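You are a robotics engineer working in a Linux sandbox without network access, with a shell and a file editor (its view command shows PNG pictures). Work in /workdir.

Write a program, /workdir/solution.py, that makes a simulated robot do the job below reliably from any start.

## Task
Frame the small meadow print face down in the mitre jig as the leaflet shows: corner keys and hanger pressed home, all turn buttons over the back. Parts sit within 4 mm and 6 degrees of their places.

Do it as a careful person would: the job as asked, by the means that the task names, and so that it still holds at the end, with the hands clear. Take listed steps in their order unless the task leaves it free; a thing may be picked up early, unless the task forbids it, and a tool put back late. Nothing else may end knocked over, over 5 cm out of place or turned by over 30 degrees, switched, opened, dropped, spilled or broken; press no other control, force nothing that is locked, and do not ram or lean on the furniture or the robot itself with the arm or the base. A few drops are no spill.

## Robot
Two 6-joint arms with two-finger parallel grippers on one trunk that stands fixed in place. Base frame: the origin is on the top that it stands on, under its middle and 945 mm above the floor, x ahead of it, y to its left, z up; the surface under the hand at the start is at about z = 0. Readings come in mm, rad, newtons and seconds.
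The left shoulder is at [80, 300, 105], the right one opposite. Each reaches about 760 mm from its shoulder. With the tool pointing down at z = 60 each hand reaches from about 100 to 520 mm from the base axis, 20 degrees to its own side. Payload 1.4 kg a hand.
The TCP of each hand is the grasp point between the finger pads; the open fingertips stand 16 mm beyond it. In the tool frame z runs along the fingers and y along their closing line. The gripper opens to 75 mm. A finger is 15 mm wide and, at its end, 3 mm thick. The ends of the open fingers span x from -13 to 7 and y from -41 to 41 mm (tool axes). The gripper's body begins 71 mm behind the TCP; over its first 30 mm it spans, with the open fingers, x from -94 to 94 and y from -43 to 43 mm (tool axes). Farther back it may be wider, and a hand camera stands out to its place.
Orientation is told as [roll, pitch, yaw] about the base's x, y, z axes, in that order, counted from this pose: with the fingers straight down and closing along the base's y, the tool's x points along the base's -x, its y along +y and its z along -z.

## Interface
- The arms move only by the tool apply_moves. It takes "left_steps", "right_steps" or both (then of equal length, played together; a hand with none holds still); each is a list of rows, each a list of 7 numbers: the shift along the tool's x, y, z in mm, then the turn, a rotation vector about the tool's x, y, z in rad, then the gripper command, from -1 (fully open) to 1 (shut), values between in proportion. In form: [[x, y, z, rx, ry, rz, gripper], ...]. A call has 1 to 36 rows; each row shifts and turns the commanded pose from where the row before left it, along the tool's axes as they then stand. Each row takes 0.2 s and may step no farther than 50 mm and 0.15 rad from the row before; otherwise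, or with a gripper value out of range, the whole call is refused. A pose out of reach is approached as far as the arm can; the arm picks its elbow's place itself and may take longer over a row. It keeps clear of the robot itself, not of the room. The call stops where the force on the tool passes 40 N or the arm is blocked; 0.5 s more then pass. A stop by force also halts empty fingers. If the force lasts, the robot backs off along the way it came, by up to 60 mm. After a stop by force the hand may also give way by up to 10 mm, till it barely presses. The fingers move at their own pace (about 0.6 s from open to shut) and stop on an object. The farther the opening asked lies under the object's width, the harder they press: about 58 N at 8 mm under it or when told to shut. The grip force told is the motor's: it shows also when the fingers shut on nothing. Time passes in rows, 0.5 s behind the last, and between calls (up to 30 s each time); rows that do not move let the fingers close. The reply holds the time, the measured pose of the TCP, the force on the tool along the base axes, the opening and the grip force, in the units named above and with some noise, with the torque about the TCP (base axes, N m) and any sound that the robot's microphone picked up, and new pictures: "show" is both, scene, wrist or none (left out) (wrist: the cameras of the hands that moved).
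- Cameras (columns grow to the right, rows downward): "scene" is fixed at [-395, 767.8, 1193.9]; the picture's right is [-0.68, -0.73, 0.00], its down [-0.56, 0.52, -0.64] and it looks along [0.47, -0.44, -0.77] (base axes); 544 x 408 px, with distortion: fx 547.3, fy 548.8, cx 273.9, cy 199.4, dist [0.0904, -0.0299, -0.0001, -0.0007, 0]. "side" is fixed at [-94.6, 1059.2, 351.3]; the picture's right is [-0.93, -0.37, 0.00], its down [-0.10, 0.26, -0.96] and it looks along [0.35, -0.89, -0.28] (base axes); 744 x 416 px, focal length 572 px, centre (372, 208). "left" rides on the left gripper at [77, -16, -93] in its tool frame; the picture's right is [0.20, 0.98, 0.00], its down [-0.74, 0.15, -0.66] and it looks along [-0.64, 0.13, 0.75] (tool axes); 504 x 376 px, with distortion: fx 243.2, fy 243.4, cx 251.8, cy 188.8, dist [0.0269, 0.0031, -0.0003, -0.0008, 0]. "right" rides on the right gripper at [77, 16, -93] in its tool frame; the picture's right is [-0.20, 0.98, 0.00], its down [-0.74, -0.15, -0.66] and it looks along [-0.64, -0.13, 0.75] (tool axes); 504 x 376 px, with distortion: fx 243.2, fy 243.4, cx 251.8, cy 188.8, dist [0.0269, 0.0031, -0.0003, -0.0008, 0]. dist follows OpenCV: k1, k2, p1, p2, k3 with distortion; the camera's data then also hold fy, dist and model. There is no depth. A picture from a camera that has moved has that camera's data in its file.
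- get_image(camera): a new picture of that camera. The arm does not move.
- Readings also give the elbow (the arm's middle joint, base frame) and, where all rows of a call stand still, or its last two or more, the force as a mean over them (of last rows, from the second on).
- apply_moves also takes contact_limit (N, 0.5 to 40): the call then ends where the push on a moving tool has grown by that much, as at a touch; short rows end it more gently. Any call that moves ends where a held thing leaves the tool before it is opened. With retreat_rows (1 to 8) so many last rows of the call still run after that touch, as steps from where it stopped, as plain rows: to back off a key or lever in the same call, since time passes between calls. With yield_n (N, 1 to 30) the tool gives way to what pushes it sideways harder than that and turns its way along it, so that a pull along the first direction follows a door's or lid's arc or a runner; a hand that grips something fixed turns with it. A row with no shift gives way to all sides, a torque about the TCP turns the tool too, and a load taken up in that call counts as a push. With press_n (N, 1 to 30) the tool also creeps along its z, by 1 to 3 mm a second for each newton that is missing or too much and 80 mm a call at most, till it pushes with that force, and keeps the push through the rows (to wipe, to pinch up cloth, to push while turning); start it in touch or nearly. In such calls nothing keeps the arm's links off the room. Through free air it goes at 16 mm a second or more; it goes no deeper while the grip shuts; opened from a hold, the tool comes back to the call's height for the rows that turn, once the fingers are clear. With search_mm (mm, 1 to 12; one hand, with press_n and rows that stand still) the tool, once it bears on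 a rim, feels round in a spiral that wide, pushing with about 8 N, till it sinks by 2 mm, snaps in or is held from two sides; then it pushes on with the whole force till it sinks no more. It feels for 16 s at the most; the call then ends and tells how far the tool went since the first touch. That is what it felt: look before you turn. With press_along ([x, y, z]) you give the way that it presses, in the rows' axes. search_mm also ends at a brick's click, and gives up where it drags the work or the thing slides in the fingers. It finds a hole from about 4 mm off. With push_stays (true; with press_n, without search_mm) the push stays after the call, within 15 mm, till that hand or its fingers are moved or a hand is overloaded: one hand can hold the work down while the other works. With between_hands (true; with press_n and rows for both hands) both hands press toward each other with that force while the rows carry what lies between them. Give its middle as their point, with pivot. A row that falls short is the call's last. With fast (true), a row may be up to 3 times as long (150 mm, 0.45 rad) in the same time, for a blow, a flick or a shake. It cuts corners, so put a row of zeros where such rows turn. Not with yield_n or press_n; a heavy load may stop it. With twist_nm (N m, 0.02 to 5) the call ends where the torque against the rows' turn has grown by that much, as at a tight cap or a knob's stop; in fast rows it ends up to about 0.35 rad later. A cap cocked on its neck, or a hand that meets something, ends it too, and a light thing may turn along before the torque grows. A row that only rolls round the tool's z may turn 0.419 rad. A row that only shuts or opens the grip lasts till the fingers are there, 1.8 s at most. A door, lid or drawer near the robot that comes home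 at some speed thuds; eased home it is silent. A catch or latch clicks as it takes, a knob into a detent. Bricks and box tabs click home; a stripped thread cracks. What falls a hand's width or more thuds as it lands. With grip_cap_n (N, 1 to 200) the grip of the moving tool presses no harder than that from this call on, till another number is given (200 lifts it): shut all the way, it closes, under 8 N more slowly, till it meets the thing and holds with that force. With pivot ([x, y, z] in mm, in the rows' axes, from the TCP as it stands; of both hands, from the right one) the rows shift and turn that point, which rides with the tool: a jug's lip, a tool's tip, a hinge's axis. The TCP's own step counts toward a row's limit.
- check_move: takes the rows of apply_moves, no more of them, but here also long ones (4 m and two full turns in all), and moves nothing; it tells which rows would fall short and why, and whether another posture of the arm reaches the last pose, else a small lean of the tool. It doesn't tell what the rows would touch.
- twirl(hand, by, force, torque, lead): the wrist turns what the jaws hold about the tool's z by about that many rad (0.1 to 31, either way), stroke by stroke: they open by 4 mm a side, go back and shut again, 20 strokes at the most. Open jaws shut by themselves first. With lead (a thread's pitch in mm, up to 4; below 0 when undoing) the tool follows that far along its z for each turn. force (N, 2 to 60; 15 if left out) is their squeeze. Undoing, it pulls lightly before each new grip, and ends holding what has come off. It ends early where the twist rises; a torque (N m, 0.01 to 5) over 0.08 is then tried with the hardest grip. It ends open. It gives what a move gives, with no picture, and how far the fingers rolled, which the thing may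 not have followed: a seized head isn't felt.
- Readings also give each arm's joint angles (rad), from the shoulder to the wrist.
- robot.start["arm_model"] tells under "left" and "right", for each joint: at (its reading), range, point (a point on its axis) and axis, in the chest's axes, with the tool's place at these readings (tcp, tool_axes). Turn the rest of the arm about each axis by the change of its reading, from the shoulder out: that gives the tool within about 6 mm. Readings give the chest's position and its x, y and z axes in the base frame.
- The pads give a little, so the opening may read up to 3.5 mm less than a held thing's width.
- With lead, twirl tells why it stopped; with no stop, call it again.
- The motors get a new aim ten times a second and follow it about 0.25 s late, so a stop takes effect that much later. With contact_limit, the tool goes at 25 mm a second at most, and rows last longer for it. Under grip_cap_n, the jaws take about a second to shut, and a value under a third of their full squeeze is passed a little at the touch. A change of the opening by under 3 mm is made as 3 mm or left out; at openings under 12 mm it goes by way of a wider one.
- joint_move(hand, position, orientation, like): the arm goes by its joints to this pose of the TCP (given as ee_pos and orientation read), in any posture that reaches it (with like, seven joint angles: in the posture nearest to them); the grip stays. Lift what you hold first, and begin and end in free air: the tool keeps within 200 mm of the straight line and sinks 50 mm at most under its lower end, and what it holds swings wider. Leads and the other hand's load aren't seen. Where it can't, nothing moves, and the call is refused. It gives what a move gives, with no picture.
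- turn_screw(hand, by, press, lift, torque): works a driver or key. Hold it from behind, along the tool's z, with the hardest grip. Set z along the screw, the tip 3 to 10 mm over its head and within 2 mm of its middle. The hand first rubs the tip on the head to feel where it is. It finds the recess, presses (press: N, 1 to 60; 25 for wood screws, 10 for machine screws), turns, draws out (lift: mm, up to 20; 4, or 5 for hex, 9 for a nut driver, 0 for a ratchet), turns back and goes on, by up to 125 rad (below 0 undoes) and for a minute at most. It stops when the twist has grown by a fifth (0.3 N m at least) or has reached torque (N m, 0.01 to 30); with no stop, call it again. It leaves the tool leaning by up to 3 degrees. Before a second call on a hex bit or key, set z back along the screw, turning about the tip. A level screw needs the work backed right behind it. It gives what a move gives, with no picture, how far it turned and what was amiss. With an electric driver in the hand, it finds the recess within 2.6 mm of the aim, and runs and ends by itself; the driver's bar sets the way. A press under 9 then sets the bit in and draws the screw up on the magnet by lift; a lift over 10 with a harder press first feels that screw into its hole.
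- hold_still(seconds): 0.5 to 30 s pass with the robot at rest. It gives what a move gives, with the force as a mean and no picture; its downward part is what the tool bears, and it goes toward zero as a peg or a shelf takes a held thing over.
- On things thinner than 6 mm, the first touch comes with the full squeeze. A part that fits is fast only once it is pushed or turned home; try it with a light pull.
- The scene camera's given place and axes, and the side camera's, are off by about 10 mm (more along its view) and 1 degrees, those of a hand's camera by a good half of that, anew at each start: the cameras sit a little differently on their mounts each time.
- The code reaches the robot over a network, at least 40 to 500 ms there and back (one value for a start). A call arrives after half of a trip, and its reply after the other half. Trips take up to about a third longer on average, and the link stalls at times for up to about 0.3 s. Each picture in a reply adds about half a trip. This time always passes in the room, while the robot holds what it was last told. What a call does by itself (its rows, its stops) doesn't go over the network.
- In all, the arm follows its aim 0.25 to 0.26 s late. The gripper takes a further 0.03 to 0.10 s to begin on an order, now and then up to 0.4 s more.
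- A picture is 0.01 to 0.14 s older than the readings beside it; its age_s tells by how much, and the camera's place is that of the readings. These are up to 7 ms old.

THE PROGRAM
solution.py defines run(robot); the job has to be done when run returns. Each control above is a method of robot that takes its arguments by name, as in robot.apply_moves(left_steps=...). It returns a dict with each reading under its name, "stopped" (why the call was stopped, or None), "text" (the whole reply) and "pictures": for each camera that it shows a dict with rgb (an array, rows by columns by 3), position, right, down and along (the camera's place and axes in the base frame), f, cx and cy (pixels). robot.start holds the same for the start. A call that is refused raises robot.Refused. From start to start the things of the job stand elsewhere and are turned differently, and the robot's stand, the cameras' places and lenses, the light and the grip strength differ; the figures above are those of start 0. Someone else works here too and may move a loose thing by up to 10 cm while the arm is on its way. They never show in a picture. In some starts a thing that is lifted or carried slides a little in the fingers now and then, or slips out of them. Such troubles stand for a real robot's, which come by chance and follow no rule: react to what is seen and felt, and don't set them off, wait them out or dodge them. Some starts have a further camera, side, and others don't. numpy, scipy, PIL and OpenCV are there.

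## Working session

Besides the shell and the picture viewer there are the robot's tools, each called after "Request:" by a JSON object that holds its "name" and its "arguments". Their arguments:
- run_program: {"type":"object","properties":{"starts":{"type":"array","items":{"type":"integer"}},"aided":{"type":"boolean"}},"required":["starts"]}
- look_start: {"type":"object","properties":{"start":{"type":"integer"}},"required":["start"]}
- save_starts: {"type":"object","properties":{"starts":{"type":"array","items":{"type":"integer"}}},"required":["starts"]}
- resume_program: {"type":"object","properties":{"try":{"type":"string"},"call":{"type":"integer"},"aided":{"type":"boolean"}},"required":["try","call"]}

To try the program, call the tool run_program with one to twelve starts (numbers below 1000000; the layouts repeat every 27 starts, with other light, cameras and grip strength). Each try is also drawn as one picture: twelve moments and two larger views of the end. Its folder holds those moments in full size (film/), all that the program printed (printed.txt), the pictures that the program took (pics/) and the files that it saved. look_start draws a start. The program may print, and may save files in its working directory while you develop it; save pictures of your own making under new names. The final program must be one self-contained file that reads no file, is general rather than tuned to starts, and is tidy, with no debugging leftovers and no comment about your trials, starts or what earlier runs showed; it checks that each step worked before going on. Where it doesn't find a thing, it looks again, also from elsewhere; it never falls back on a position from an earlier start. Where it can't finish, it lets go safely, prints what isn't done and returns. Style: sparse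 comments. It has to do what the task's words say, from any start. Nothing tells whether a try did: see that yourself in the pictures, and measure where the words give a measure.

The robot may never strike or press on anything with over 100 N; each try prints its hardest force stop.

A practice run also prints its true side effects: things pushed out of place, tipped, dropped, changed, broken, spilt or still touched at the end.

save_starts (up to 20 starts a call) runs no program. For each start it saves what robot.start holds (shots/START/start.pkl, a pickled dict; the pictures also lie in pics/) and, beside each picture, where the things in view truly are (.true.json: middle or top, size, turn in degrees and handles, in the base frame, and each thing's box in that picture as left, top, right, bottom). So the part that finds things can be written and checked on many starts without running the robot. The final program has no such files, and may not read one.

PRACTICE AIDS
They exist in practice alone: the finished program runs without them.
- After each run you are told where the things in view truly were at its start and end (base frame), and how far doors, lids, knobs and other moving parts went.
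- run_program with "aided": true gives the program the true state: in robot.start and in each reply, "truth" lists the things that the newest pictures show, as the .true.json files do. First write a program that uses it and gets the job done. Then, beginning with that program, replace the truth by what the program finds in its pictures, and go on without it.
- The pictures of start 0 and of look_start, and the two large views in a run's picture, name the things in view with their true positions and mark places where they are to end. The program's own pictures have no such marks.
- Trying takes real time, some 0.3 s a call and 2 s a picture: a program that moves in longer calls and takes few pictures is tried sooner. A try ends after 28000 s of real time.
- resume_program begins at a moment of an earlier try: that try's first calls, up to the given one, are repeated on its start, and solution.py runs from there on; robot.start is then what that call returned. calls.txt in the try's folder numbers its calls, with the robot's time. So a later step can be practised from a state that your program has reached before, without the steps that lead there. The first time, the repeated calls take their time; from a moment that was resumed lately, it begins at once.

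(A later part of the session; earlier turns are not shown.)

```bash
cd /workdir && cat src/f_job.py src/g_things.py
```

```text
# ---------------------------------------------------------------- the job

class Station:
    """The robot, the jig and what stands around them."""

    def __init__(self, robot):
        self.robot, self.reply, self.calibrated, self.snapped = robot, robot.start, False, False
        self.random = np.random.default_rng(0)
        self.left, self.right = Arm(self, 'left'), Arm(self, 'right')
        self.arms = self.left, self.right
        room = np.eye(4)
        self.obstacles = {'bench': box(room, -300, 900, -1200, 1200, -100, 0), 'wall': box(room, 640, 900, -1200, 1200, 0, 900),
                          'leaflet': box(room, 430, 640, -330, 380, 0, 150), 'unseen': box(room, 230, 640, -700, 700, 0, 135)}

    def call(self, name, **arguments):
        reply = getattr(self.robot, name)(**arguments)
        self.snapped |= 'snap' in (reply.get('heard') or '')
        if 'left_ee_pos' in reply:
            self.reply = reply
            for arm in self.arms:
                arm.update(reply)
        return reply

    def look(self, arm):
        return arm.look()

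    def spot_jig(self, pic):
        """The jig's fit in a picture, starting from its arrow, which points away from the robot."""
        best = None
        for blob in pic.blobs('yellow', 120):
            P = pic.on_level(blob, JIG_LEVEL + PLATE_TOP)
            middle = P.mean(0)
            around = pic.read('blue', middle + np.array(ring(circle(45), 0)))
            if (around > .5).sum() < 9:
                continue
            for yaw in range(-80, 81, 20):
                T = flat(middle[0], middle[1], JIG_LEVEL, yaw)
                probes = app(T, ring([(22, 0), (3, 18), (3, -18), (-22, 0), (-12, 20), (-12, -20), (22, 17), (22, -17)], PLATE_TOP))
                if np.nansum((pic.read('yellow', probes) - .5) * np.repeat([1, -1], 4)) > 2.4:
                    fit = Fit([pic], JIG, T, [20, 20, 25, 6, 6, 10], (25, 16, 10, 6, 3, 2))
                    best = fit if best is None or fit.count > best.count else best
        return best if best and best.share > .6 and best.count > 150 else None

    def find_jig(self):
        for arm in self.arms:
            arm.lift(50)
        for arm in self.arms:
            arm.park()
        for y, arm in itertools.product((60, -60, 180), self.arms):
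            fit = self.spot_jig(arm.view((300, y * arm.side, 0), 360, -60 * arm.side, 15))
            if fit:
                return flat(*fit.T[:2, 3], JIG_LEVEL, yaw_of(fit.T))
        raise Failed('the jig was not found')

    def set_jig(self, J):
        self.jig = J
        self.obstacles['jig'] = box(J, -108, 108, -135, 135, -JIG_LEVEL, 0)
        self.obstacles['plate'] = box(J, -58, 58, -84, 84, 0, PLATE_TOP)
        for a, b in itertools.product((1, -1), repeat=2):
            self.obstacles[f'side block {a} {b}'] = box(J, a * 90, a * 104, b * 70, b * 129, 0, 10)
            self.obstacles[f'end block {a} {b}'] = box(J, a * 45, a * 104, b * 115, b * 129, 0, 10)
        self.set_leaflet(J @ shift(125, 0, -JIG_LEVEL), 260)

    def set_leaflet(self, T, half):
        self.obstacles['leaflet'] = box(T @ turn(y=30), -5, 200, -half, half, 0, 310)

    def find_leaflet(self, pics):
        starts = [self.jig @ shift(138, y, -JIG_LEVEL) for y in (0, 28, -28, 56, -56)]
        fit = best_fit(pics, LEAFLET.among(starts[0], [(JIG, self.jig)]), starts, [10, 20, 0, 0, 0, 3], (25, 16, 10, 6, 3, 2), .6)
        say('leaflet', fit.share, tw(inv(self.jig) @ fit.T))
        if fit.share > .42:
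            self.set_leaflet(fit.T, 212)

    def calibration_poses(self, arm, count):
        """Well spread views of the jig."""
        poses = []
        for _ in range(3000):
            heading, tilt, roll, distance = self.random.uniform((-115, -15, -25, 185), (115, 50, 25, 260))
            T = arm.viewpoint(self.jig[:3, 3], distance, arm.heading_to(self.jig[:3, 3]) + heading, tilt, roll)
            if margin(arm.joints(T)) > .1 and arm.room(T) > 25:
                poses.append(T)
            if len(poses) == 150:
                break
        if len(poses) < count:
            raise Failed(f'the {arm.name} arm has no room over the jig')
        Q = np.array([arm.joints(T) for T in poses]) * [3, 2, 2, 1.5, 1.5, 1]
        chosen = [int(norm(Q - Q.mean(0), axis=1).argmin())]
        while len(chosen) < count:
            chosen.append(int(norm(Q[:, None] - Q[chosen], axis=2).min(1).argmax()))
        return [poses[i] for i in sorted(chosen, key=lambda i: Q[i, 5])]

    def calibrate(self):
        """Learns where each camera sits and how each arm's readings err, from views of the jig."""
        rough = self.find_jig()
        self.set_jig(rough)
        self.obstacles['unseen'] = box(rough, -70, 340, -800, -165, -JIG_LEVEL, 123)
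        self.obstacles['low'] = box(np.eye(4), 0, 640, -700, 750, 0, 30)
        views, pics, x = [], [], np.zeros(63)
        for arm in self.arms:
            arm.other.park()
            shots = []
            for i, T in enumerate(self.calibration_poses(arm, 9)):
                arm.gap = (OPEN, 45)[i % 2]
                arm.travel(T)
                shots.append((arm.look(), arm.q, arm.way))
            arm.mount, share = fit_mount([s[0] for s in shots], arm.side)
            for pic, q, way in shots:
                pic = Picture(pic.data, arm.mount, pic.opening, arm.cal.pose(q, way) @ arm.mount)
                fit = self.spot_jig(pic)
                if fit:
                    views.append((arm.side, q, way, arm.mount @ inv(pic.T) @ fit.T))
                    pics.append(pic)
            if share < .5 or sum(v[0] == arm.side for v in views) < 5:
                raise Failed(f'the {arm.name} camera could not be calibrated')
            for _ in range(2):
                x, cals, J = fit_calibration(views, rough, x)
            self.left.cal, self.right.cal = cals[1], cals[-1]
            self.set_jig(J)
            arm.gap = OPEN
            arm.park()
        for pic, (*_, seen) in zip(pics, views):
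            pic.T = self.jig @ inv(seen) @ pic.mount
        self.find_leaflet(pics)
        self.calibrated = True


# ---------------------------------------------------------------- finding the loose parts

class Kind:
    """A sort of part: its looks, its extent, and its grasps; the rough ones only get it out of a tight spot."""

    def __init__(self, name, shape, extent, balls, width, grasps, rough=(), turns=(0,)):
        self.name, self.shape, self.extent, self.balls, self.width, self.turns = name, shape, extent, balls, width, turns
        self.grasps, self.exact = [*grasps, *rough], len(grasps)


class Thing:
    def __init__(self, kind, T, score=0.):
        self.kind, self.T, self.score, self.placed = kind, T, score, False

    def box(self):
        return box(self.T, *self.kind.extent)

    def distance(self, p):
        return box_gaps(np.array([[*p, 0]]), [self.box()])[0]


def grasp(x, y, z, heading, pitch, roll=0.):
    """Tool pose on a part, with the fingers' lowest corner at height z."""
    return downward((x, y, z + 5.7 * abs(np.sin(rad(pitch)))), heading, pitch) @ turn(x=roll) @ shift(z=-TIP)


def rough_grasps(z):
    return [(2 + abs(pitch) / 15 + 3 * (heading % 90 > 0), grasp(0, 0, z, heading, pitch))
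            for heading in range(0, 360, 18) for pitch in (0, 18, 35, 50, -20)]


def moulding_kind(name):
    half = LENGTHS[name] / 2
    balls = np.vstack([beads([(14 - half, 0, 11), (half - 14, 0, 11)], 15, 14), beads([(3 - half, -12, 11), (half - 3, -12, 11)], 5, 60)])
    grasps = [(abs(x) / 20 + (pitch / 14) ** 2, grasp(x, -3, 10.5, heading, pitch))
              for x in (0, 22, -22, 40, -40) for heading in (0, 180) for pitch in (0, 12, 25, 40, -10)]
    rough = [(4 + abs(x) / 30 + pitch / 15 + abs(roll) / 5, grasp(x, -3, 9, heading, pitch, roll))
             for x in (half - 27, 0, 27 - half) for heading in (0, 180) for pitch in (0, 20, 35, 46) for roll in (0, 16, -16)]
    return Kind(name, MOULDINGS[name], (-half, half, -15, 15, 0, DEPTH), balls, 24., grasps, rough)


def edge_grasp(name, x, y, direction):
    """Tool pose that pinches a sheet at this point of its edge, the fingers pointing this way in its plane."""
    return flat(x, y, THICKNESS[name] / 2, direction) @ pose(R=np.array([[0., 0, 1], [-1, 0, 0], [0, -1, 0]])) @ shift(z=BITE - TIP)


def sheet_kind(name):
    w, h = SHEET
    outline = ring(rect(-w, w, -h, h, 6), 1)
    balls = np.vstack([beads(outline + outline[:1], 8, 20), beads([(0, -45, 1), (0, 45, 1)], 8, 50)])
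    grasps = [(abs(y + 35) / 40 + pitch / 15 + max(0, 2 * pitch + .6 * y - 35) / 3, edge_grasp(name, w, y, 180 + pitch))
              for y in (-76, -62, -35, -22) for pitch in (0, 12, 22, 30, 38, 44, 50)]
    return Kind(name, SHEETS[name], (-w, w, -h, h, 0, THICKNESS[name]), balls, THICKNESS[name], grasps)


BITE = 17.
SMALL = 'key', 'hanger'
KINDS = {name: moulding_kind(name) for name in LENGTHS} | {name: sheet_kind(name) for name in THICKNESS}
KINDS['key'] = Kind('key', KEY, (-10, 10, -6, 6, 0, 16), beads([(-5, 0, 7), (5, 0, 7)], 7, 10), 20.,
                    [(abs(pitch) / 10, grasp(0, 0, 8, heading, pitch)) for heading in (90, -90) for pitch in (0, 10, 22, 35, -10)],
                    rough_grasps(6), (0, 180))
KINDS['hanger'] = Kind('hanger', HANGER, (-9, 28, -9, 9, 0, 9), beads([(0, 0, 7), (20, 0, 7)], 8, 10), 18.,
                       [((pitch / 12) ** 2 + abs(wrap(heading, 180)) / 30, grasp(0, 0, 1, heading, pitch))
                        for heading in (0, 180, 15, -15, 165, -165) for pitch in (0, 10, 20, 30, -10)], rough_grasps(3))


def lying(T, level):
    return flat(T[0, 3], T[1, 3], level, yaw_of(T))


def resting(shape, roll):
    """Pose of a shape that lies on the ground, rolled by this angle."""
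    points = app(turn(x=roll), shape.edges[:, 0])
    body = points[shape.kinds == shape.kinds[0]]
    return shift(0, -(body[:, 1].min() + body[:, 1].max()) / 2, -points[:, 2].min()) @ turn(x=roll)


def spot_mouldings(pics, jig, fallen, cell=2.5):
    """Mouldings in these pictures: a match of their footprints in a view from above, then of their outlines."""
    X, Y = np.meshgrid(np.arange(-40, 660, cell), np.arange(-720, 880, cell), indexing='ij')
    on_jig = (abs(app(inv(jig), np.stack([X, Y, X * 0], -1))[..., :2]) < [108, 135]).all(-1)
    level, total, count = on_jig * (JIG_LEVEL + PLATE_TOP), np.zeros(X.shape), np.zeros(X.shape)
    for pic in pics:
        seen = np.minimum(*[pic.read('solid', np.stack([X, Y, level + z], -1)) for z in (3, 18)])
        weight = ~np.isnan(seen) / (1 + (np.hypot(X - pic.T[0, 3], Y - pic.T[1, 3]) / 200) ** 4)
        total, count = total + weight * np.nan_to_num(seen - .5), count + weight
    top = (total / (count + .01)).astype(np.float32)
    u, v = np.meshgrid(*[np.arange(-56, 57) * cell] * 2, indexing='ij')
    guesses = []
    for name, length in LENGTHS.items():
        scores = []
        for yaw in rad(np.arange(0, 180, 4)):
            along, across = abs(u * np.cos(yaw) + v * np.sin(yaw)) - length / 2, abs(v * np.cos(yaw) - u * np.sin(yaw))
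            parts = (along < -20) & (across < 9), (along < -20) & (across > 18) & (across < 26), (along > 0) & (along < 18) & (across < 12)
            kernel = sum(w * part / part.sum() for w, part in zip((1.2, -.5, -.3), parts))
            scores.append(cv2.filter2D(top, -1, kernel.astype(np.float32), borderType=cv2.BORDER_CONSTANT))
        best, yaws = np.max(scores, 0), np.argmax(scores, 0) * 4.
        for i, j in np.argwhere((best > .42) & (best == cv2.dilate(best, np.ones((9, 9))))):
            guesses.append((best[i, j], KINDS[name], flat(X[i, j], Y[i, j], level[i, j], yaws[i, j])))
    found = []
    for _, kind, T in sorted(guesses, key=lambda g: -g[0])[:24]:
        if any(thing.distance(T[:3, 3]) < 3 for thing in found):
            continue
        others = [(thing.kind.shape, thing.T) for thing in found]
        near = sorted((pic for pic in pics if pic.pixels(app(T, [(x, 0, 10) for x in (-80, -40, 0, 40, 80)]))[1].sum() > 1),
                      key=lambda pic: norm(pic.T[:3, 3] - T[:3, 3]))[:3]
        lies = [shift(y=3)] + [resting(kind.shape, roll) for roll in (90, 142, -113) if fallen]
        for slack in [(6, 4, 6)] if T[2, 3] else [(1, .5, .5), (6, 4, 6)][:1 + fallen]:
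            fit = max((Fit(near, kind.shape.among(S, others), S, [10, 5, *slack, 4], (10, 6, 4, 2))
                       for lie in lies for S in (T @ lie, T @ turn(z=180) @ lie)), key=lambda fit: fit.share)
            fit = best_fit(near, kind.shape.among(fit.T, others), [fit.T @ shift(x) for x in (0, 6, -6)], [5, 2, *slack, 1], good=.7)
            if fit.share > .62:
                break
        beyond = app(fit.T, [[(a * (kind.extent[1] + 6), -6, z) for z in (2, 11, 20)] for a in (1, -1)])
        if fit.share > .5 and fit.count > 60 and np.any([pic.read('solid', beyond) < .2 for pic in pics], (0, 2)).all():
            found.append(Thing(kind, fit.T if T[2, 3] or fallen else lying(fit.T, 0), fit.share * fit.count ** .5))
    return found


def brass_patches(pic, ground):
    """Middles of the brass-coloured patches that are about as large as a key or a hanger."""
    for blob in pic.blobs('brass', 25):
        level = ground(pic, blob.mean(0))
        if level is not None:
            middle = pic.on_level(blob.mean(0), level + 7)
            distance = norm(middle - pic.T[:3, 3])
            if distance < 560 and 80 < len(blob) * (distance / pic.f[0]) ** 2 / norm(pic.ray(blob.mean(0))) ** 3 < 1000:
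                yield middle


def spot_small(pic, middle):
    """The key or hanger that makes this patch, by its silhouette; None if neither does."""
    level, r = middle[2] - 7, int(30 * pic.f[0] / app(inv(pic.T), middle)[2])
    uv = (pic.pixels(middle[None])[0].round() + np.stack(np.meshgrid(*[np.arange(-r, r + 1, 1 + r // 25)] * 2), -1)).reshape(-1, 2)
    uv = uv[(uv >= 0).all(1) & (uv < pic.size).all(1)]
    uv = uv[grab(pic.hidden, uv) < .5]
    labels = grab(cv2.connectedComponents((pic.maps['brass'] > .5).astype(np.uint8))[1].astype(np.float32), uv)
    close = norm(uv - pic.pixels(middle[None])[0], axis=1) < .35 * r
    D, brass = pic.ray(uv), np.isin(labels, labels[close]) & (labels > 0)
    guesses = []
    for kind in KINDS['key'], KINDS['hanger']:
        for yaw in range(0, 360 // len(kind.turns), 12):
            T = flat(middle[0], middle[1], level, yaw) @ shift(-np.mean(kind.extent[:2]) * .7)
            inside = kind.shape.seen_material(inv(pic.T) @ T, D) != 'none'
            guesses.append(((inside & brass).sum() / ((inside | brass).sum() + 1), kind, T))
    fits = [(Fit([pic], kind.shape, T, [4, 4, .5, .5, .5, 12], (5, 3, 2, 2)), kind)
            for overlap, kind, T in sorted(guesses, key=lambda g: -g[0])[:5] if overlap > .5]
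    if fits:
        fit, kind = max(fits, key=lambda f: f[0].share)
        if fit.share > .7 and fit.count > 14:
            return Thing(kind, lying(fit.T, level), fit.share * fit.count ** .5)


def rack_shape(names):
    shape = Shape().join(HOLDER)
    for name in set(names) - {'glazing'}:
        shape.join(SHEETS[name], in_rack(name))
    return shape


def spot_rack(pic, names):
    """Fit of the rack with these sheets in it, from the best match of its brown parts."""
    shape, best, guesses = rack_shape(names), None, []
    for blob in sorted(pic.blobs('solid', 350), key=len, reverse=True):
        guess = pic.on_level(blob.mean(0), 35)
        if 200 < guess[0] < 640 and all(norm(guess - other) > 110 for other in guesses):
            guesses.append(guess)
    for guess in guesses[:2]:
        middle, r = pic.pixels(np.array([[*guess[:2], 50.]]))[0][0], int(190 * pic.f[0] / norm(pic.T[:3, 3] - guess))
        uv = (middle + np.stack(np.meshgrid(*[np.arange(-r, r, max(3, r // 22))] * 2), -1)).reshape(-1, 2)
        uv = uv[(uv >= 0).all(1) & (uv < pic.size).all(1)]
        uv = uv[grab(pic.hidden, uv) < .5] if len(uv) else uv
        if len(uv) < 200:
            continue
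        D, brown = pic.ray(uv), grab(pic.maps['solid'], uv)

        def score(v):
            seen = shape.seen_material(inv(pic.T) @ flat(v[0], v[1], 0, v[2]), D)
            return np.where((seen == 'holder') | (seen == 'back'), brown - .45, -.2 * brown * (seen != 'none')).sum()

        starts = [np.array([guess[0] + x, guess[1] + y, yaw]) for x in (-50, 0, 50) for y in range(-90, 91, 18) for yaw in (-30, -15, 0, 15, 30)]
        for v in sorted(starts, key=score)[-3:]:
            for step in 16, 8, 8, 4, 4, 2:
                v = max((v + np.array(d) * [1.5, .7, .5] * step for d in itertools.product((0, -1, 1), repeat=3)), key=score)
            fit = Fit([pic], shape, flat(v[0], v[1], 0, v[2]), [6, 6, 2, .4, .4, 3], (9, 6, 4, 3, 2))
            best = fit if best is None or fit.count * fit.share > best.count * best.share else best
    return best if best and best.share > .55 and best.count > 150 else None
```

```bash
cd /workdir && cat src/h_handling.py
```

```text
# ---------------------------------------------------------------- picking and placing

class Lost(Failed):
    """A part is not where it was."""


class Handler(Station):
    """Keeps track of the loose parts and carries them."""

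    def __init__(self, robot):
        super().__init__(robot)
        self.things, self.rack, self.racked, self.floor, self.fallen = [], None, {}, PLATE_TOP, False

    def put(self, thing, T):
        thing.T = T
        self.obstacles[thing] = thing.box()
        if thing not in self.things:
            self.things.append(thing)

    def forget(self, thing):
        self.things.remove(thing)
        del self.obstacles[thing]

    def named(self, *names):
        return [thing for thing in self.things if thing.kind.name in names]

    def scene(self, thing, T):
        """The thing's shape at T among whatever may hide it."""
        held = [arm.load for arm in self.arms]
        others = [(t.kind.shape, t.T) for t in self.things if t is not thing and t not in held and t.distance(T[:3, 3]) < 170]
        return thing.kind.shape.among(T, others + [(JIG, self.jig)] * bool(norm(T[:2, 3] - self.jig[:2, 3]) < 200))

    def level_at(self, p):
        x, y, _ = abs(app(inv(self.jig), p))
        if any(thing.placed and thing.distance([*p[:2], JIG_LEVEL + LIP]) < -3 for thing in self.named(*LENGTHS)):
            return JIG_LEVEL + DEPTH
        return JIG_LEVEL + self.floor if x < 60 and y < 86 else JIG_LEVEL if x < 108 and y < 135 else 0.

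    def ground(self, pic, uv):
        """Height of the ground under a small brass part at this pixel; None where the brass belongs to something else."""
        fixed = [app(self.jig @ slot, (x, 2, 0)) for name, slot in SIDES.values() for x in PIVOTS[name]]
        fixed += [thing.T[:3, 3] for thing in self.named('key') if thing.placed]
        if norm((pic.on_level(uv, JIG_LEVEL + DEPTH + 3) - fixed)[:, :2], axis=1).min() < 21:
            return None
        if self.floor == PLATE_TOP and norm((pic.on_level(uv, JIG_LEVEL + PLATE_TOP) - self.jig[:3, 3])[:2]) < 28:
            return None
        levels = JIG_LEVEL + DEPTH, JIG_LEVEL + self.floor, JIG_LEVEL
        level = next((z for z in levels if self.level_at(pic.on_level(uv, z + 7)) == z), 0.)
        ball = np.array([[*pic.on_level(uv, level + 7), 0]])
        return level if box_gaps(ball, [self.obstacles['leaflet'], self.obstacles['holder']]).min() > 0 else None

    def spot(self, pics, names):
        """Adds the parts of these sorts that are new in the pictures; gives the brass patches that it saw."""
        long = names[0] in LENGTHS
        patches = [] if long else [p for p in brass_patches(pics[-1], self.ground) if -20 < p[0] < 600 and abs(p[1] - self.jig[1, 3]) < 620]
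        for thing in spot_mouldings(pics, self.jig, self.fallen) if long else filter(None, (spot_small(pics[-1], p) for p in patches)):
            rivals = [other for other in self.named(*(LENGTHS if long else SMALL)) if other.distance(thing.T[:3, 3]) < 9]
            free = box_gaps(np.array([[*thing.T[:3, 3], 0]]), [self.obstacles['holder']])[0] > 0
            if free and -20 < thing.T[0, 3] < 600 and all(not other.placed and other.score < thing.score for other in rivals):
                for other in rivals:
                    self.forget(other)
                self.put(thing, thing.T)
        return patches

    def find_rack(self):
        self.racked = self.racked or {name: Thing(KINDS[name], None) for name in THICKNESS}
        x, y = (420, self.jig[1, 3] - 350) if self.rack is None else self.rack[:2, 3] - [25, 10]
        for aside, heading in (0, 0), (100, 15), (-100, -10), (0, 25), (0, -25), (200, 0), (-200, 0):
            fit = spot_rack(self.right.view(np.array([x, y + aside, 40.]), 340, heading, 15, 15), self.racked)
            if fit:
                say('rack', fit.share, fit.count, fit.T[:3, 3], yaw_of(fit.T))
                return self.set_rack(lying(fit.T, 0))
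        if self.rack is None:
            raise Failed('the sheets were not found')

    def set_rack(self, T):
        self.rack = T
        self.obstacles.pop('unseen', None)
        self.obstacles['holder'] = box(T, -60, 60, -95, 95, 0, 26)
        for name, thing in self.racked.items():
            self.put(thing, T @ in_rack(name))
            self.obstacles[thing] = box(thing.T, *(thing.kind.extent + np.array([0, 5, -6, 6, -3, 3])))

    def vantages(self, arm, cells):
        """Poses from which this arm's camera looks at the bench, each with how well it shows each cell."""
        pic, found = Picture(arm.picture.data, arm.mount, OPEN), []
        for _ in range(700):
            x, y, heading, tilt, roll, distance = self.random.uniform((80, -150, -115, -15, -35, 270), (480, 680, 115, 40, 35, 370))
            target = np.array([x, y * arm.side, 0])
            T = arm.viewpoint(target, distance, arm.heading_to(target) + heading, tilt, roll)
            q = arm.joints(T)
            if margin(q) > .05 and T[2, 3] > 150 and arm.clearance(q, OPEN, other=False) > 25:
                pic.T = T @ arm.mount
                rays = cells - pic.T[:3, 3]
                seen = pic.pixels(cells)[1] & ~covered(rays, moved(pose(-pic.T[:3, 3]), arm.balls(q)[LINKS]))
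                if self.racked:
                    M, half = box(self.rack, -90, 90, -82, 78, 0, 134)
                    seen &= cast(np.c_[np.vstack([np.eye(3), -np.eye(3)]), -np.tile(half, 2)] @ M, pic.T[:3, 3], rays) > 1
                found.append((arm, T, seen * ramp(norm(rays, axis=1), 470, 380) * ramp(-rays[:, 2] / norm(rays, axis=1), .55, .75)))
        return found

    def close_look(self, p):
        for arm in sorted(self.arms, key=lambda arm: abs(p[1] - 300 * arm.side)):
            with suppress(Failed):
                return [arm.view(p, 210)]
        return []

    def search(self, wanted, near, spread=230.):
        """Looks over the bench, first around a place, till the wanted number of each sort is known."""
        cells = np.array([(x, y, 10.) for x in range(20, 620, 25) for y in range(-690, 760, 25)])
        cells = cells[(abs(app(inv(self.jig), cells)[:, :2] - [400, 0]) > [270, 220]).any(1)]
        weight = np.exp(-.5 * (norm((cells - near)[:, :2], axis=1) / spread) ** 2) + .01
        pics, vantages, patches, followed = [], [], [], []
        while any(len(self.named(name)) < n for name, n in wanted.items()):
            if len(pics) == 28:
                raise Failed('not found: ' + ', '.join(name for name, n in wanted.items() if len(self.named(name)) < n))
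            patches = [p for p in patches if all(thing.distance(p) > 14 for thing in self.named(*SMALL))
                       and all(norm(p - q) > 30 for q in followed)]
            if patches and len(followed) < len(pics) / 2:
                followed.append(min(patches, key=lambda p: norm(p - near)))
                say('patch', followed[-1])
                pics += self.close_look(followed[-1])
            else:
                vantages = vantages or [v for arm in self.arms for v in self.vantages(arm, cells)]
                arm, T, seen = vantages.pop(int(np.argmax([v[2] @ weight for v in vantages])))
                arm.gap = OPEN
                arm.travel(T)
                pics.append(self.look(arm))
                weight *= 1 - .85 * seen
            patches += self.spot(pics[-6:], list(wanted))

    def look(self, arm):
        """A picture; if the jig is in it, it corrects the arm's idea of where it is."""
        pic = arm.look()
        if self.calibrated and norm(pic.T[:3, 3] - self.jig[:3, 3]) < 330:
            for holder in self.arms:
                if holder.load:
                    holder.load.T = holder.T @ holder.hold
            others = [(t.kind.shape, t.T) for t in self.things if t.distance(self.jig[:3, 3]) < 170]
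            fit = Fit([pic], JIG.among(self.jig, others), self.jig, [.7, .7, .5, .1, .1, .12], (5, 3, 2, 2))
            say('anchor', fit.share, fit.count, tw(inv(self.jig) @ fit.T))
            if fit.share > .6 and fit.share * fit.count > 28:
                arm.fix = self.jig @ inv(fit.T) @ arm.fix
                pic.T = arm.T @ arm.mount
        return pic

    def refit(self, thing, pics, slack=(5, 5, 1.2, .5, .5, 5)):
        starts = [thing.T @ shift(x) for x in (0, -4, 4, -9, 9)]
        fit = best_fit(pics, self.scene(thing, thing.T), starts, slack, (10, 7, 5, 3, 2))
        say('refit', fit.share, fit.count, tw(inv(thing.T) @ fit.T))
        return fit.T if fit.share > .55 and fit.count > 14 else None

    def grips(self, thing, T, among=None):
        """Cost of each grip, an arm and the number of a grasp, by which the thing can be taken or left at T."""
        costs, skip = {}, (thing, *self.beneath(T))
        for arm, i in itertools.product(self.arms, range(len(thing.kind.grasps))) if among is None else among:
            cost, G = thing.kind.grasps[i]
            q = arm.joints(T @ G)
            raised = q if margin(q) < .02 else arm.joints(arm.over(T @ G, 22))
            spare = min(margin(q), margin(raised))
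            if spare > .02:
                room = arm.clearance(q, thing.kind.width + 14, skip, False)
                if 1 < room < 12:
                    room = min(room, arm.clearance(raised, thing.kind.width + 14, skip, False))
                if room > 1:
                    costs[arm, i] = cost + .15 / min(spare, .3) + 18 / min(room, 9) - 1.5
        return costs

    def beneath(self, T):
        """The obstacles on which a thing at T may rest."""
        return 'low', 'bench', *('plate', 'jig', *(t for t in self.named(*THICKNESS) if t.placed)) * bool(T[2, 3] > JIG_LEVEL / 2)

    def rests(self, thing, on_plate):
        """Free places to change the grip at: on the jig's centre plate, or on the bench beside the jig."""
        if not on_plate:
            side = np.sign(thing.T[1, 3] - self.jig[1, 3])
            places = [flat(x, side * y, -JIG_LEVEL, yaw) for x in (-60, 10) for y in (200, 270, 340) for yaw in range(0, 360, 20)]
        elif thing.kind.name in LENGTHS:
            places = [flat(0, y, PLATE_TOP, yaw) for y in (0, 12, 24, 38, -24) for yaw in range(0, 360, 15)]
        else:
            places = [flat(x, y, self.floor, yaw) for x, y in ((0, 55), (0, -55), (-30, -45), (-30, 45)) for yaw in range(0, 360, 30)]
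        skip = thing, *self.beneath(self.jig @ places[0])
        boxes = [b for name, b in self.obstacles.items() if name not in skip]
        return [self.jig @ T for T in places if box_gaps(moved(self.jig @ T, thing.kind.balls), boxes).min() > (4 if on_plate else 15)]

    def plan(self, thing, goal, failed):
        """Cost, grip and end of the first carry on the best way to the goal, and whether it is the last."""
        starts = {grip: cost + 6 * failed[grip] for grip, cost in self.grips(thing, thing.T).items()}
        exact = list(itertools.product(self.arms, range(thing.kind.exact)))
        starts = {grip: cost for grip, cost in starts.items() if grip in exact or cost < min(starts.values()) + 2}
        onward, rests = {}, []

        def offer(T, grips, extra, last):
            for grip, cost in grips.items():
                if grip not in onward or cost + extra < onward[grip][0]:
                    onward[grip] = cost + extra, T, last

        def best(grips):
            ways = [(cost + onward[grip][0], grip, *onward[grip][1:]) for grip, cost in grips.items() if grip in onward]
            return min(ways, key=lambda way: way[0], default=(np.inf, None, None, False))

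        for angle in thing.kind.turns:
            offer(goal @ turn(z=angle), self.grips(thing, goal @ turn(z=angle), exact), 0, True)
        for on_plate, any_grip, enough in (True, False, 12), (False, False, 25), (True, True, 999), (False, True, 999):
            if not starts or best(starts)[0] < enough:
                break
            among = list(dict.fromkeys([*starts, *(exact if any_grip else onward)]))
            rests += [(T, self.grips(thing, T, among)) for T in self.rests(thing, on_plate)]
            for T, grips in rests * 2:
                offer(T, grips, 7 + best(grips)[0], False)
        return best(starts)

    def pick(self, arm, thing, i):
        """Looks again from close by and grips; False if the thing lies elsewhere now."""
        kind, G = thing.kind, thing.kind.grasps[i][1]
        hover = arm.above(thing.T @ G, 60)
        arm.gap = OPEN if arm.room(hover, OPEN) > 8 else kind.width + 15
        arm.travel(hover)
        for height in (16,) if kind.name in LENGTHS else (20, 16):
            T = self.refit(thing, [self.look(arm)])
            if T is None:
                raise Lost(f'the {kind.name} is gone')
            distance, angle = apart(T, thing.T)
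            level = self.level_at(T[:3, 3])
            self.put(thing, lying(T, (T[2, 3] + level) / 2) if abs(T[2, 3] - level) < 4 and T[2, 2] > np.cos(rad(2)) else T)
            if distance > 9 or angle > 12:
                return False
            goal = thing.T @ G
            if arm.gap == OPEN:
                arm.fingers(kind.width + 15)
            arm.move(arm.over(goal, height))
        arm.settle(arm.over(goal, 16), 1.5, 3, 1.5, tries=4)
        arm.move(goal)
        arm.settle(goal, 1, 1, 1.5, tries=4)
        if apart(arm.T, goal)[0] < 3.5:
            hold = inv(arm.T) @ thing.T
            arm.fingers(0)
            say('grip', arm.opening, tw(inv(goal) @ arm.T))
            if (-4.5 < arm.opening - kind.width < 2) if i < kind.exact else (5 < arm.opening < 26):
                arm.load, arm.hold = thing, squared(hold, G)
                arm.lift(65)
                return True
            arm.fingers(kind.width + 15)
        arm.lift(60)
        raise Lost(f'the {kind.name} was missed')

    def check_hold(self, arm):
        """Measures how the load sits in the fingers; gives the picture."""
        thing = arm.load
        if arm.opening < thing.kind.width / 4:
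            raise Slipped(f'the {thing.kind.name} slipped out')
        pic = self.look(arm)
        T, hand = arm.T @ arm.hold, inv(arm.hold)
        pads = T @ flat(*app(hand, (0, 0, TIP - 4)), yaw_of(hand @ turn(z=90)) + 90)
        spins = (0, 12, -12) if thing.kind.name == 'hanger' else (0,)
        spin = 5 if len(spins) > 1 else .2
        shape = Shape().join(thing.kind.shape, inv(pads) @ T)
        starts = [T @ turn(z=a) @ inv(T) @ pads @ shift(x) for x in (0, -3, 3) for a in spins]
        firm = thing.kind.name == 'key'
        fit = best_fit([pic], shape, starts, [2, .2, .35 if firm else .8, .2, .2 if firm else .6, spin], good=.9)
        if fit.share < .75:
            tilts = (0,) if firm else (0, -10, 10, -20, 20)
            starts = [pads @ shift(z=z) @ turn(y=a) for a in tilts for z in (-2, -5, -8)]
            slid = best_fit([pic], shape, starts, [1.5, .2, 3, .2, 1 if firm else 8, spin], (11, 7, 5, 3, 2))
            x, _, z = app(inv(pads), slid.T[:3, 3])
            fit = slid if slid.share > fit.share + .08 and abs(x) < 4 and -11 < z < 2.5 else fit
        say('hold', fit.share, fit.count, tw(inv(pads) @ fit.T))
        if fit.share > .5:
            arm.hold = inv(arm.T) @ fit.T @ inv(pads) @ T
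        return pic

    def let_go(self, arm, T):
        thing = arm.load
        arm.fingers(thing.kind.width + 11)
        arm.load = None
        self.put(thing, T)

    def bear(self, arm, T, across=None, **tolerances):
        """Takes the load straight to this pose, closely if a tolerance is given; gives its offset from it."""
        arm.move(T @ inv(arm.hold), 8)
        if across:
            arm.settle(T @ inv(arm.hold), across, point=arm.hold[:3, 3], **tolerances)
        return self.offset(arm, T)

    def offset(self, arm, T):
        error = inv(T) @ arm.T @ arm.hold
        say('offset', tw(error), arm.force)
        return error[:3, 3]

    def stand_back(self, arm, thing):
        """Rises from a thing that was let go, and looks from two sides how it lies."""
        arm.lift(25)
        arm.gap = OPEN
        arm.lift(35)
        pics, middle = [self.look(arm)], thing.T[:3, 3]
        heading = yaw_of(arm.T @ pose(R=DOWN))
        heading += 75 * np.sign(wrap(arm.heading_to(middle) - heading))
        pics.append(arm.view(middle, 150 + thing.kind.extent[1] / 2, heading, 10))
        T = self.refit(thing, pics, (3, 3, 3, 3, 3, 3))
        if T is None:
            raise Lost(f'the {thing.kind.name} is not where it was put')
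        self.put(thing, T)

    def point_at(self, at):
        """Brings the shut fingertips of the better placed hand over a point; gives the arm and its pose on the point."""
        options = []
        for arm, aside, pitch in itertools.product(self.arms, (0, 35, -35), (0, 15, 30)):
            T = grasp(*at, arm.heading_to(at) + aside, pitch)
            spare = min(margin(arm.joints(shift(z=z) @ T)) for z in (-30, 40))
            if spare > .05:
                options.append((10 * min(spare, .25) + min(arm.room(shift(z=30) @ T, 0), 20) / 5 - pitch / 15 - abs(aside) / 60, arm, T))
        if not options:
            raise Failed('the frame is out of reach')
        _, arm, T = max(options, key=lambda option: option[0])
        arm.gap = OPEN
        arm.travel(shift(z=40) @ T)
        self.look(arm)
        arm.fingers(0)
        return arm, T

    def roll_over(self, thing):
        """Topples a moulding that lies on its side towards its face, with the fingertips on its highest edge."""
        def ridge(T):
            return max(app(T, [(0, -15, 6), (0, 15, 6)]), key=lambda p: p[2])

        arm, tool = self.point_at(ridge(thing.T))
        T = self.refit(thing, [arm.picture])
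        if T is not None:
            tool[:3, 3] += ridge(T) - ridge(thing.T)
            way = -T[:3, 2] * [1, 1, 0] / norm(T[:2, 2])
            arm.move(shift(z=5) @ tool, 8)
            arm.settle(shift(z=5) @ tool, 1.2, 2, 2, tries=4)
            arm.move(shift(z=-4) @ tool, 3)
            say('ridge', tw(inv(tool) @ arm.T), arm.force)
            arm.move(pose(34 * way - 7 * UP) @ tool, 3)
            say('rolled', tw(inv(tool) @ arm.T), arm.force)
            arm.lift(45)

    def set_down(self, arm, goal):
        thing = arm.load
        self.bear(arm, shift(z=7) @ goal, 1.5, height=3, angle=1.5, tries=3)
        self.bear(arm, shift(z=-1.5) @ goal)
        self.let_go(arm, lying(arm.T @ arm.hold, goal[2, 3]))
        arm.lift(40)

    def carry(self, arm, goal):
        arm.travel(arm.above(goal @ inv(arm.hold), 45))
        self.check_hold(arm)

    def put_aside(self, arm):
        """Sets the load down at the nearest free place that the arm reaches with it as it is held."""
        thing = arm.load
        for T in sorted(self.rests(thing, True) + self.rests(thing, False), key=lambda T: sum(apart(T, arm.T @ arm.hold))):
            tool = T @ inv(arm.hold)
            if min(margin(arm.joints(shift(z=z) @ tool)) for z in (0, 30)) > .08 and arm.room(tool, thing.kind.width + 12, self.beneath(T)) > 3:
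                self.carry(arm, T)
                return self.set_down(arm, T)
        raise Failed(f'there is no place for the {thing.kind.name}')

    def recover(self, arm, thing, trouble):
        """Frees the hand after a mishap; gives the place where the thing is likeliest to be."""
        try:
            if isinstance(trouble, (Lost, Slipped)):
                raise trouble
            if not arm.load:
                arm.fingers(max(arm.gap, thing.kind.width + 11))
            arm.other.park()
            if arm.clearance(arm.q, other=False) < 5:
                with suppress(Short):
                    arm.lift(35)
            if arm.load:
                self.put_aside(arm)
        except (Lost, Slipped):
            self.forget(thing)
            if arm.load:
                thing.T, arm.load, self.fallen = arm.T, None, True
        return thing.T[:3, 3]

    def next_carry(self, goals, failed):
        """The first goal to which a way is known, the part for it, and the way."""
        for k, (name, goal) in enumerate(goals):
            loose = [thing for thing in self.named(name) if not thing.placed]
            loose = [thing for thing in loose if thing.distance(goal[:3, 3]) < 10] or loose
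            way, thing = min(((self.plan(thing, goal, failed), thing) for thing in loose), key=lambda pair: pair[0][0])
            if way[0] < np.inf:
                say('plan', name, thing.T[:3, 3], way[0], way[1][0].name, way[1][1], way[2][:3, 3], yaw_of(way[2]), way[3])
                return k, thing, way[1:]

    def fit_all(self, goals, fit_in, near):
        """Brings a part of the named sort to each goal, where fit_in sets it in and tells whether that worked."""
        wanted, failed, spread = Counter(name for name, _ in goals), Counter(), 230.
        for _ in range(8 + 4 * len(goals)):
            self.search(wanted, near, spread)
            tipped = next((thing for thing in self.named(*wanted) if thing.T[2, 2] < .7), None)
            if tipped:
                self.roll_over(tipped)
                self.forget(tipped)
                near, spread = tipped.T[:3, 3], 60.
                continue
            found = self.next_carry(goals, failed)
            if not found:
                say('TROUBLE no way', [(t.kind.name, t.T[:3, 3]) for t in self.named(*wanted) if not t.placed])
                failed['no way'] += 1
                if failed['no way'] > 2:
                    break
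                for thing in [thing for thing in self.named(*wanted) if not thing.placed]:
                    self.forget(thing)
                continue
            k, thing, ((arm, i), T, last) = found
            try:
                if self.pick(arm, thing, i):
                    self.carry(arm, T)
                    if not last:
                        self.set_down(arm, T)
                        if i >= thing.kind.exact:
                            self.forget(thing)
                            near, spread = T[:3, 3], 60.
                    elif fit_in(arm, T):
                        thing.placed, failed = True, Counter()
                        del goals[k]
                        if not goals:
                            return
                    else:
                        say('TROUBLE not home')
                        failed[arm, i] += 1
            except Failed as trouble:
                say('TROUBLE', trouble)
                failed[arm, i] += 1
                near, spread = self.recover(arm, thing, trouble), 90.
        raise Failed(f'a {goals[0][0]} could not be fitted')


def squared(hold, G):
    """How a thing sits once the pads have centred and aligned it: only the shifts and the turn in their plane remain."""
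    v = untwist(hold @ G)
    return twist(v * [1, 0, 1, 0, 1, 0]) @ inv(G)
```

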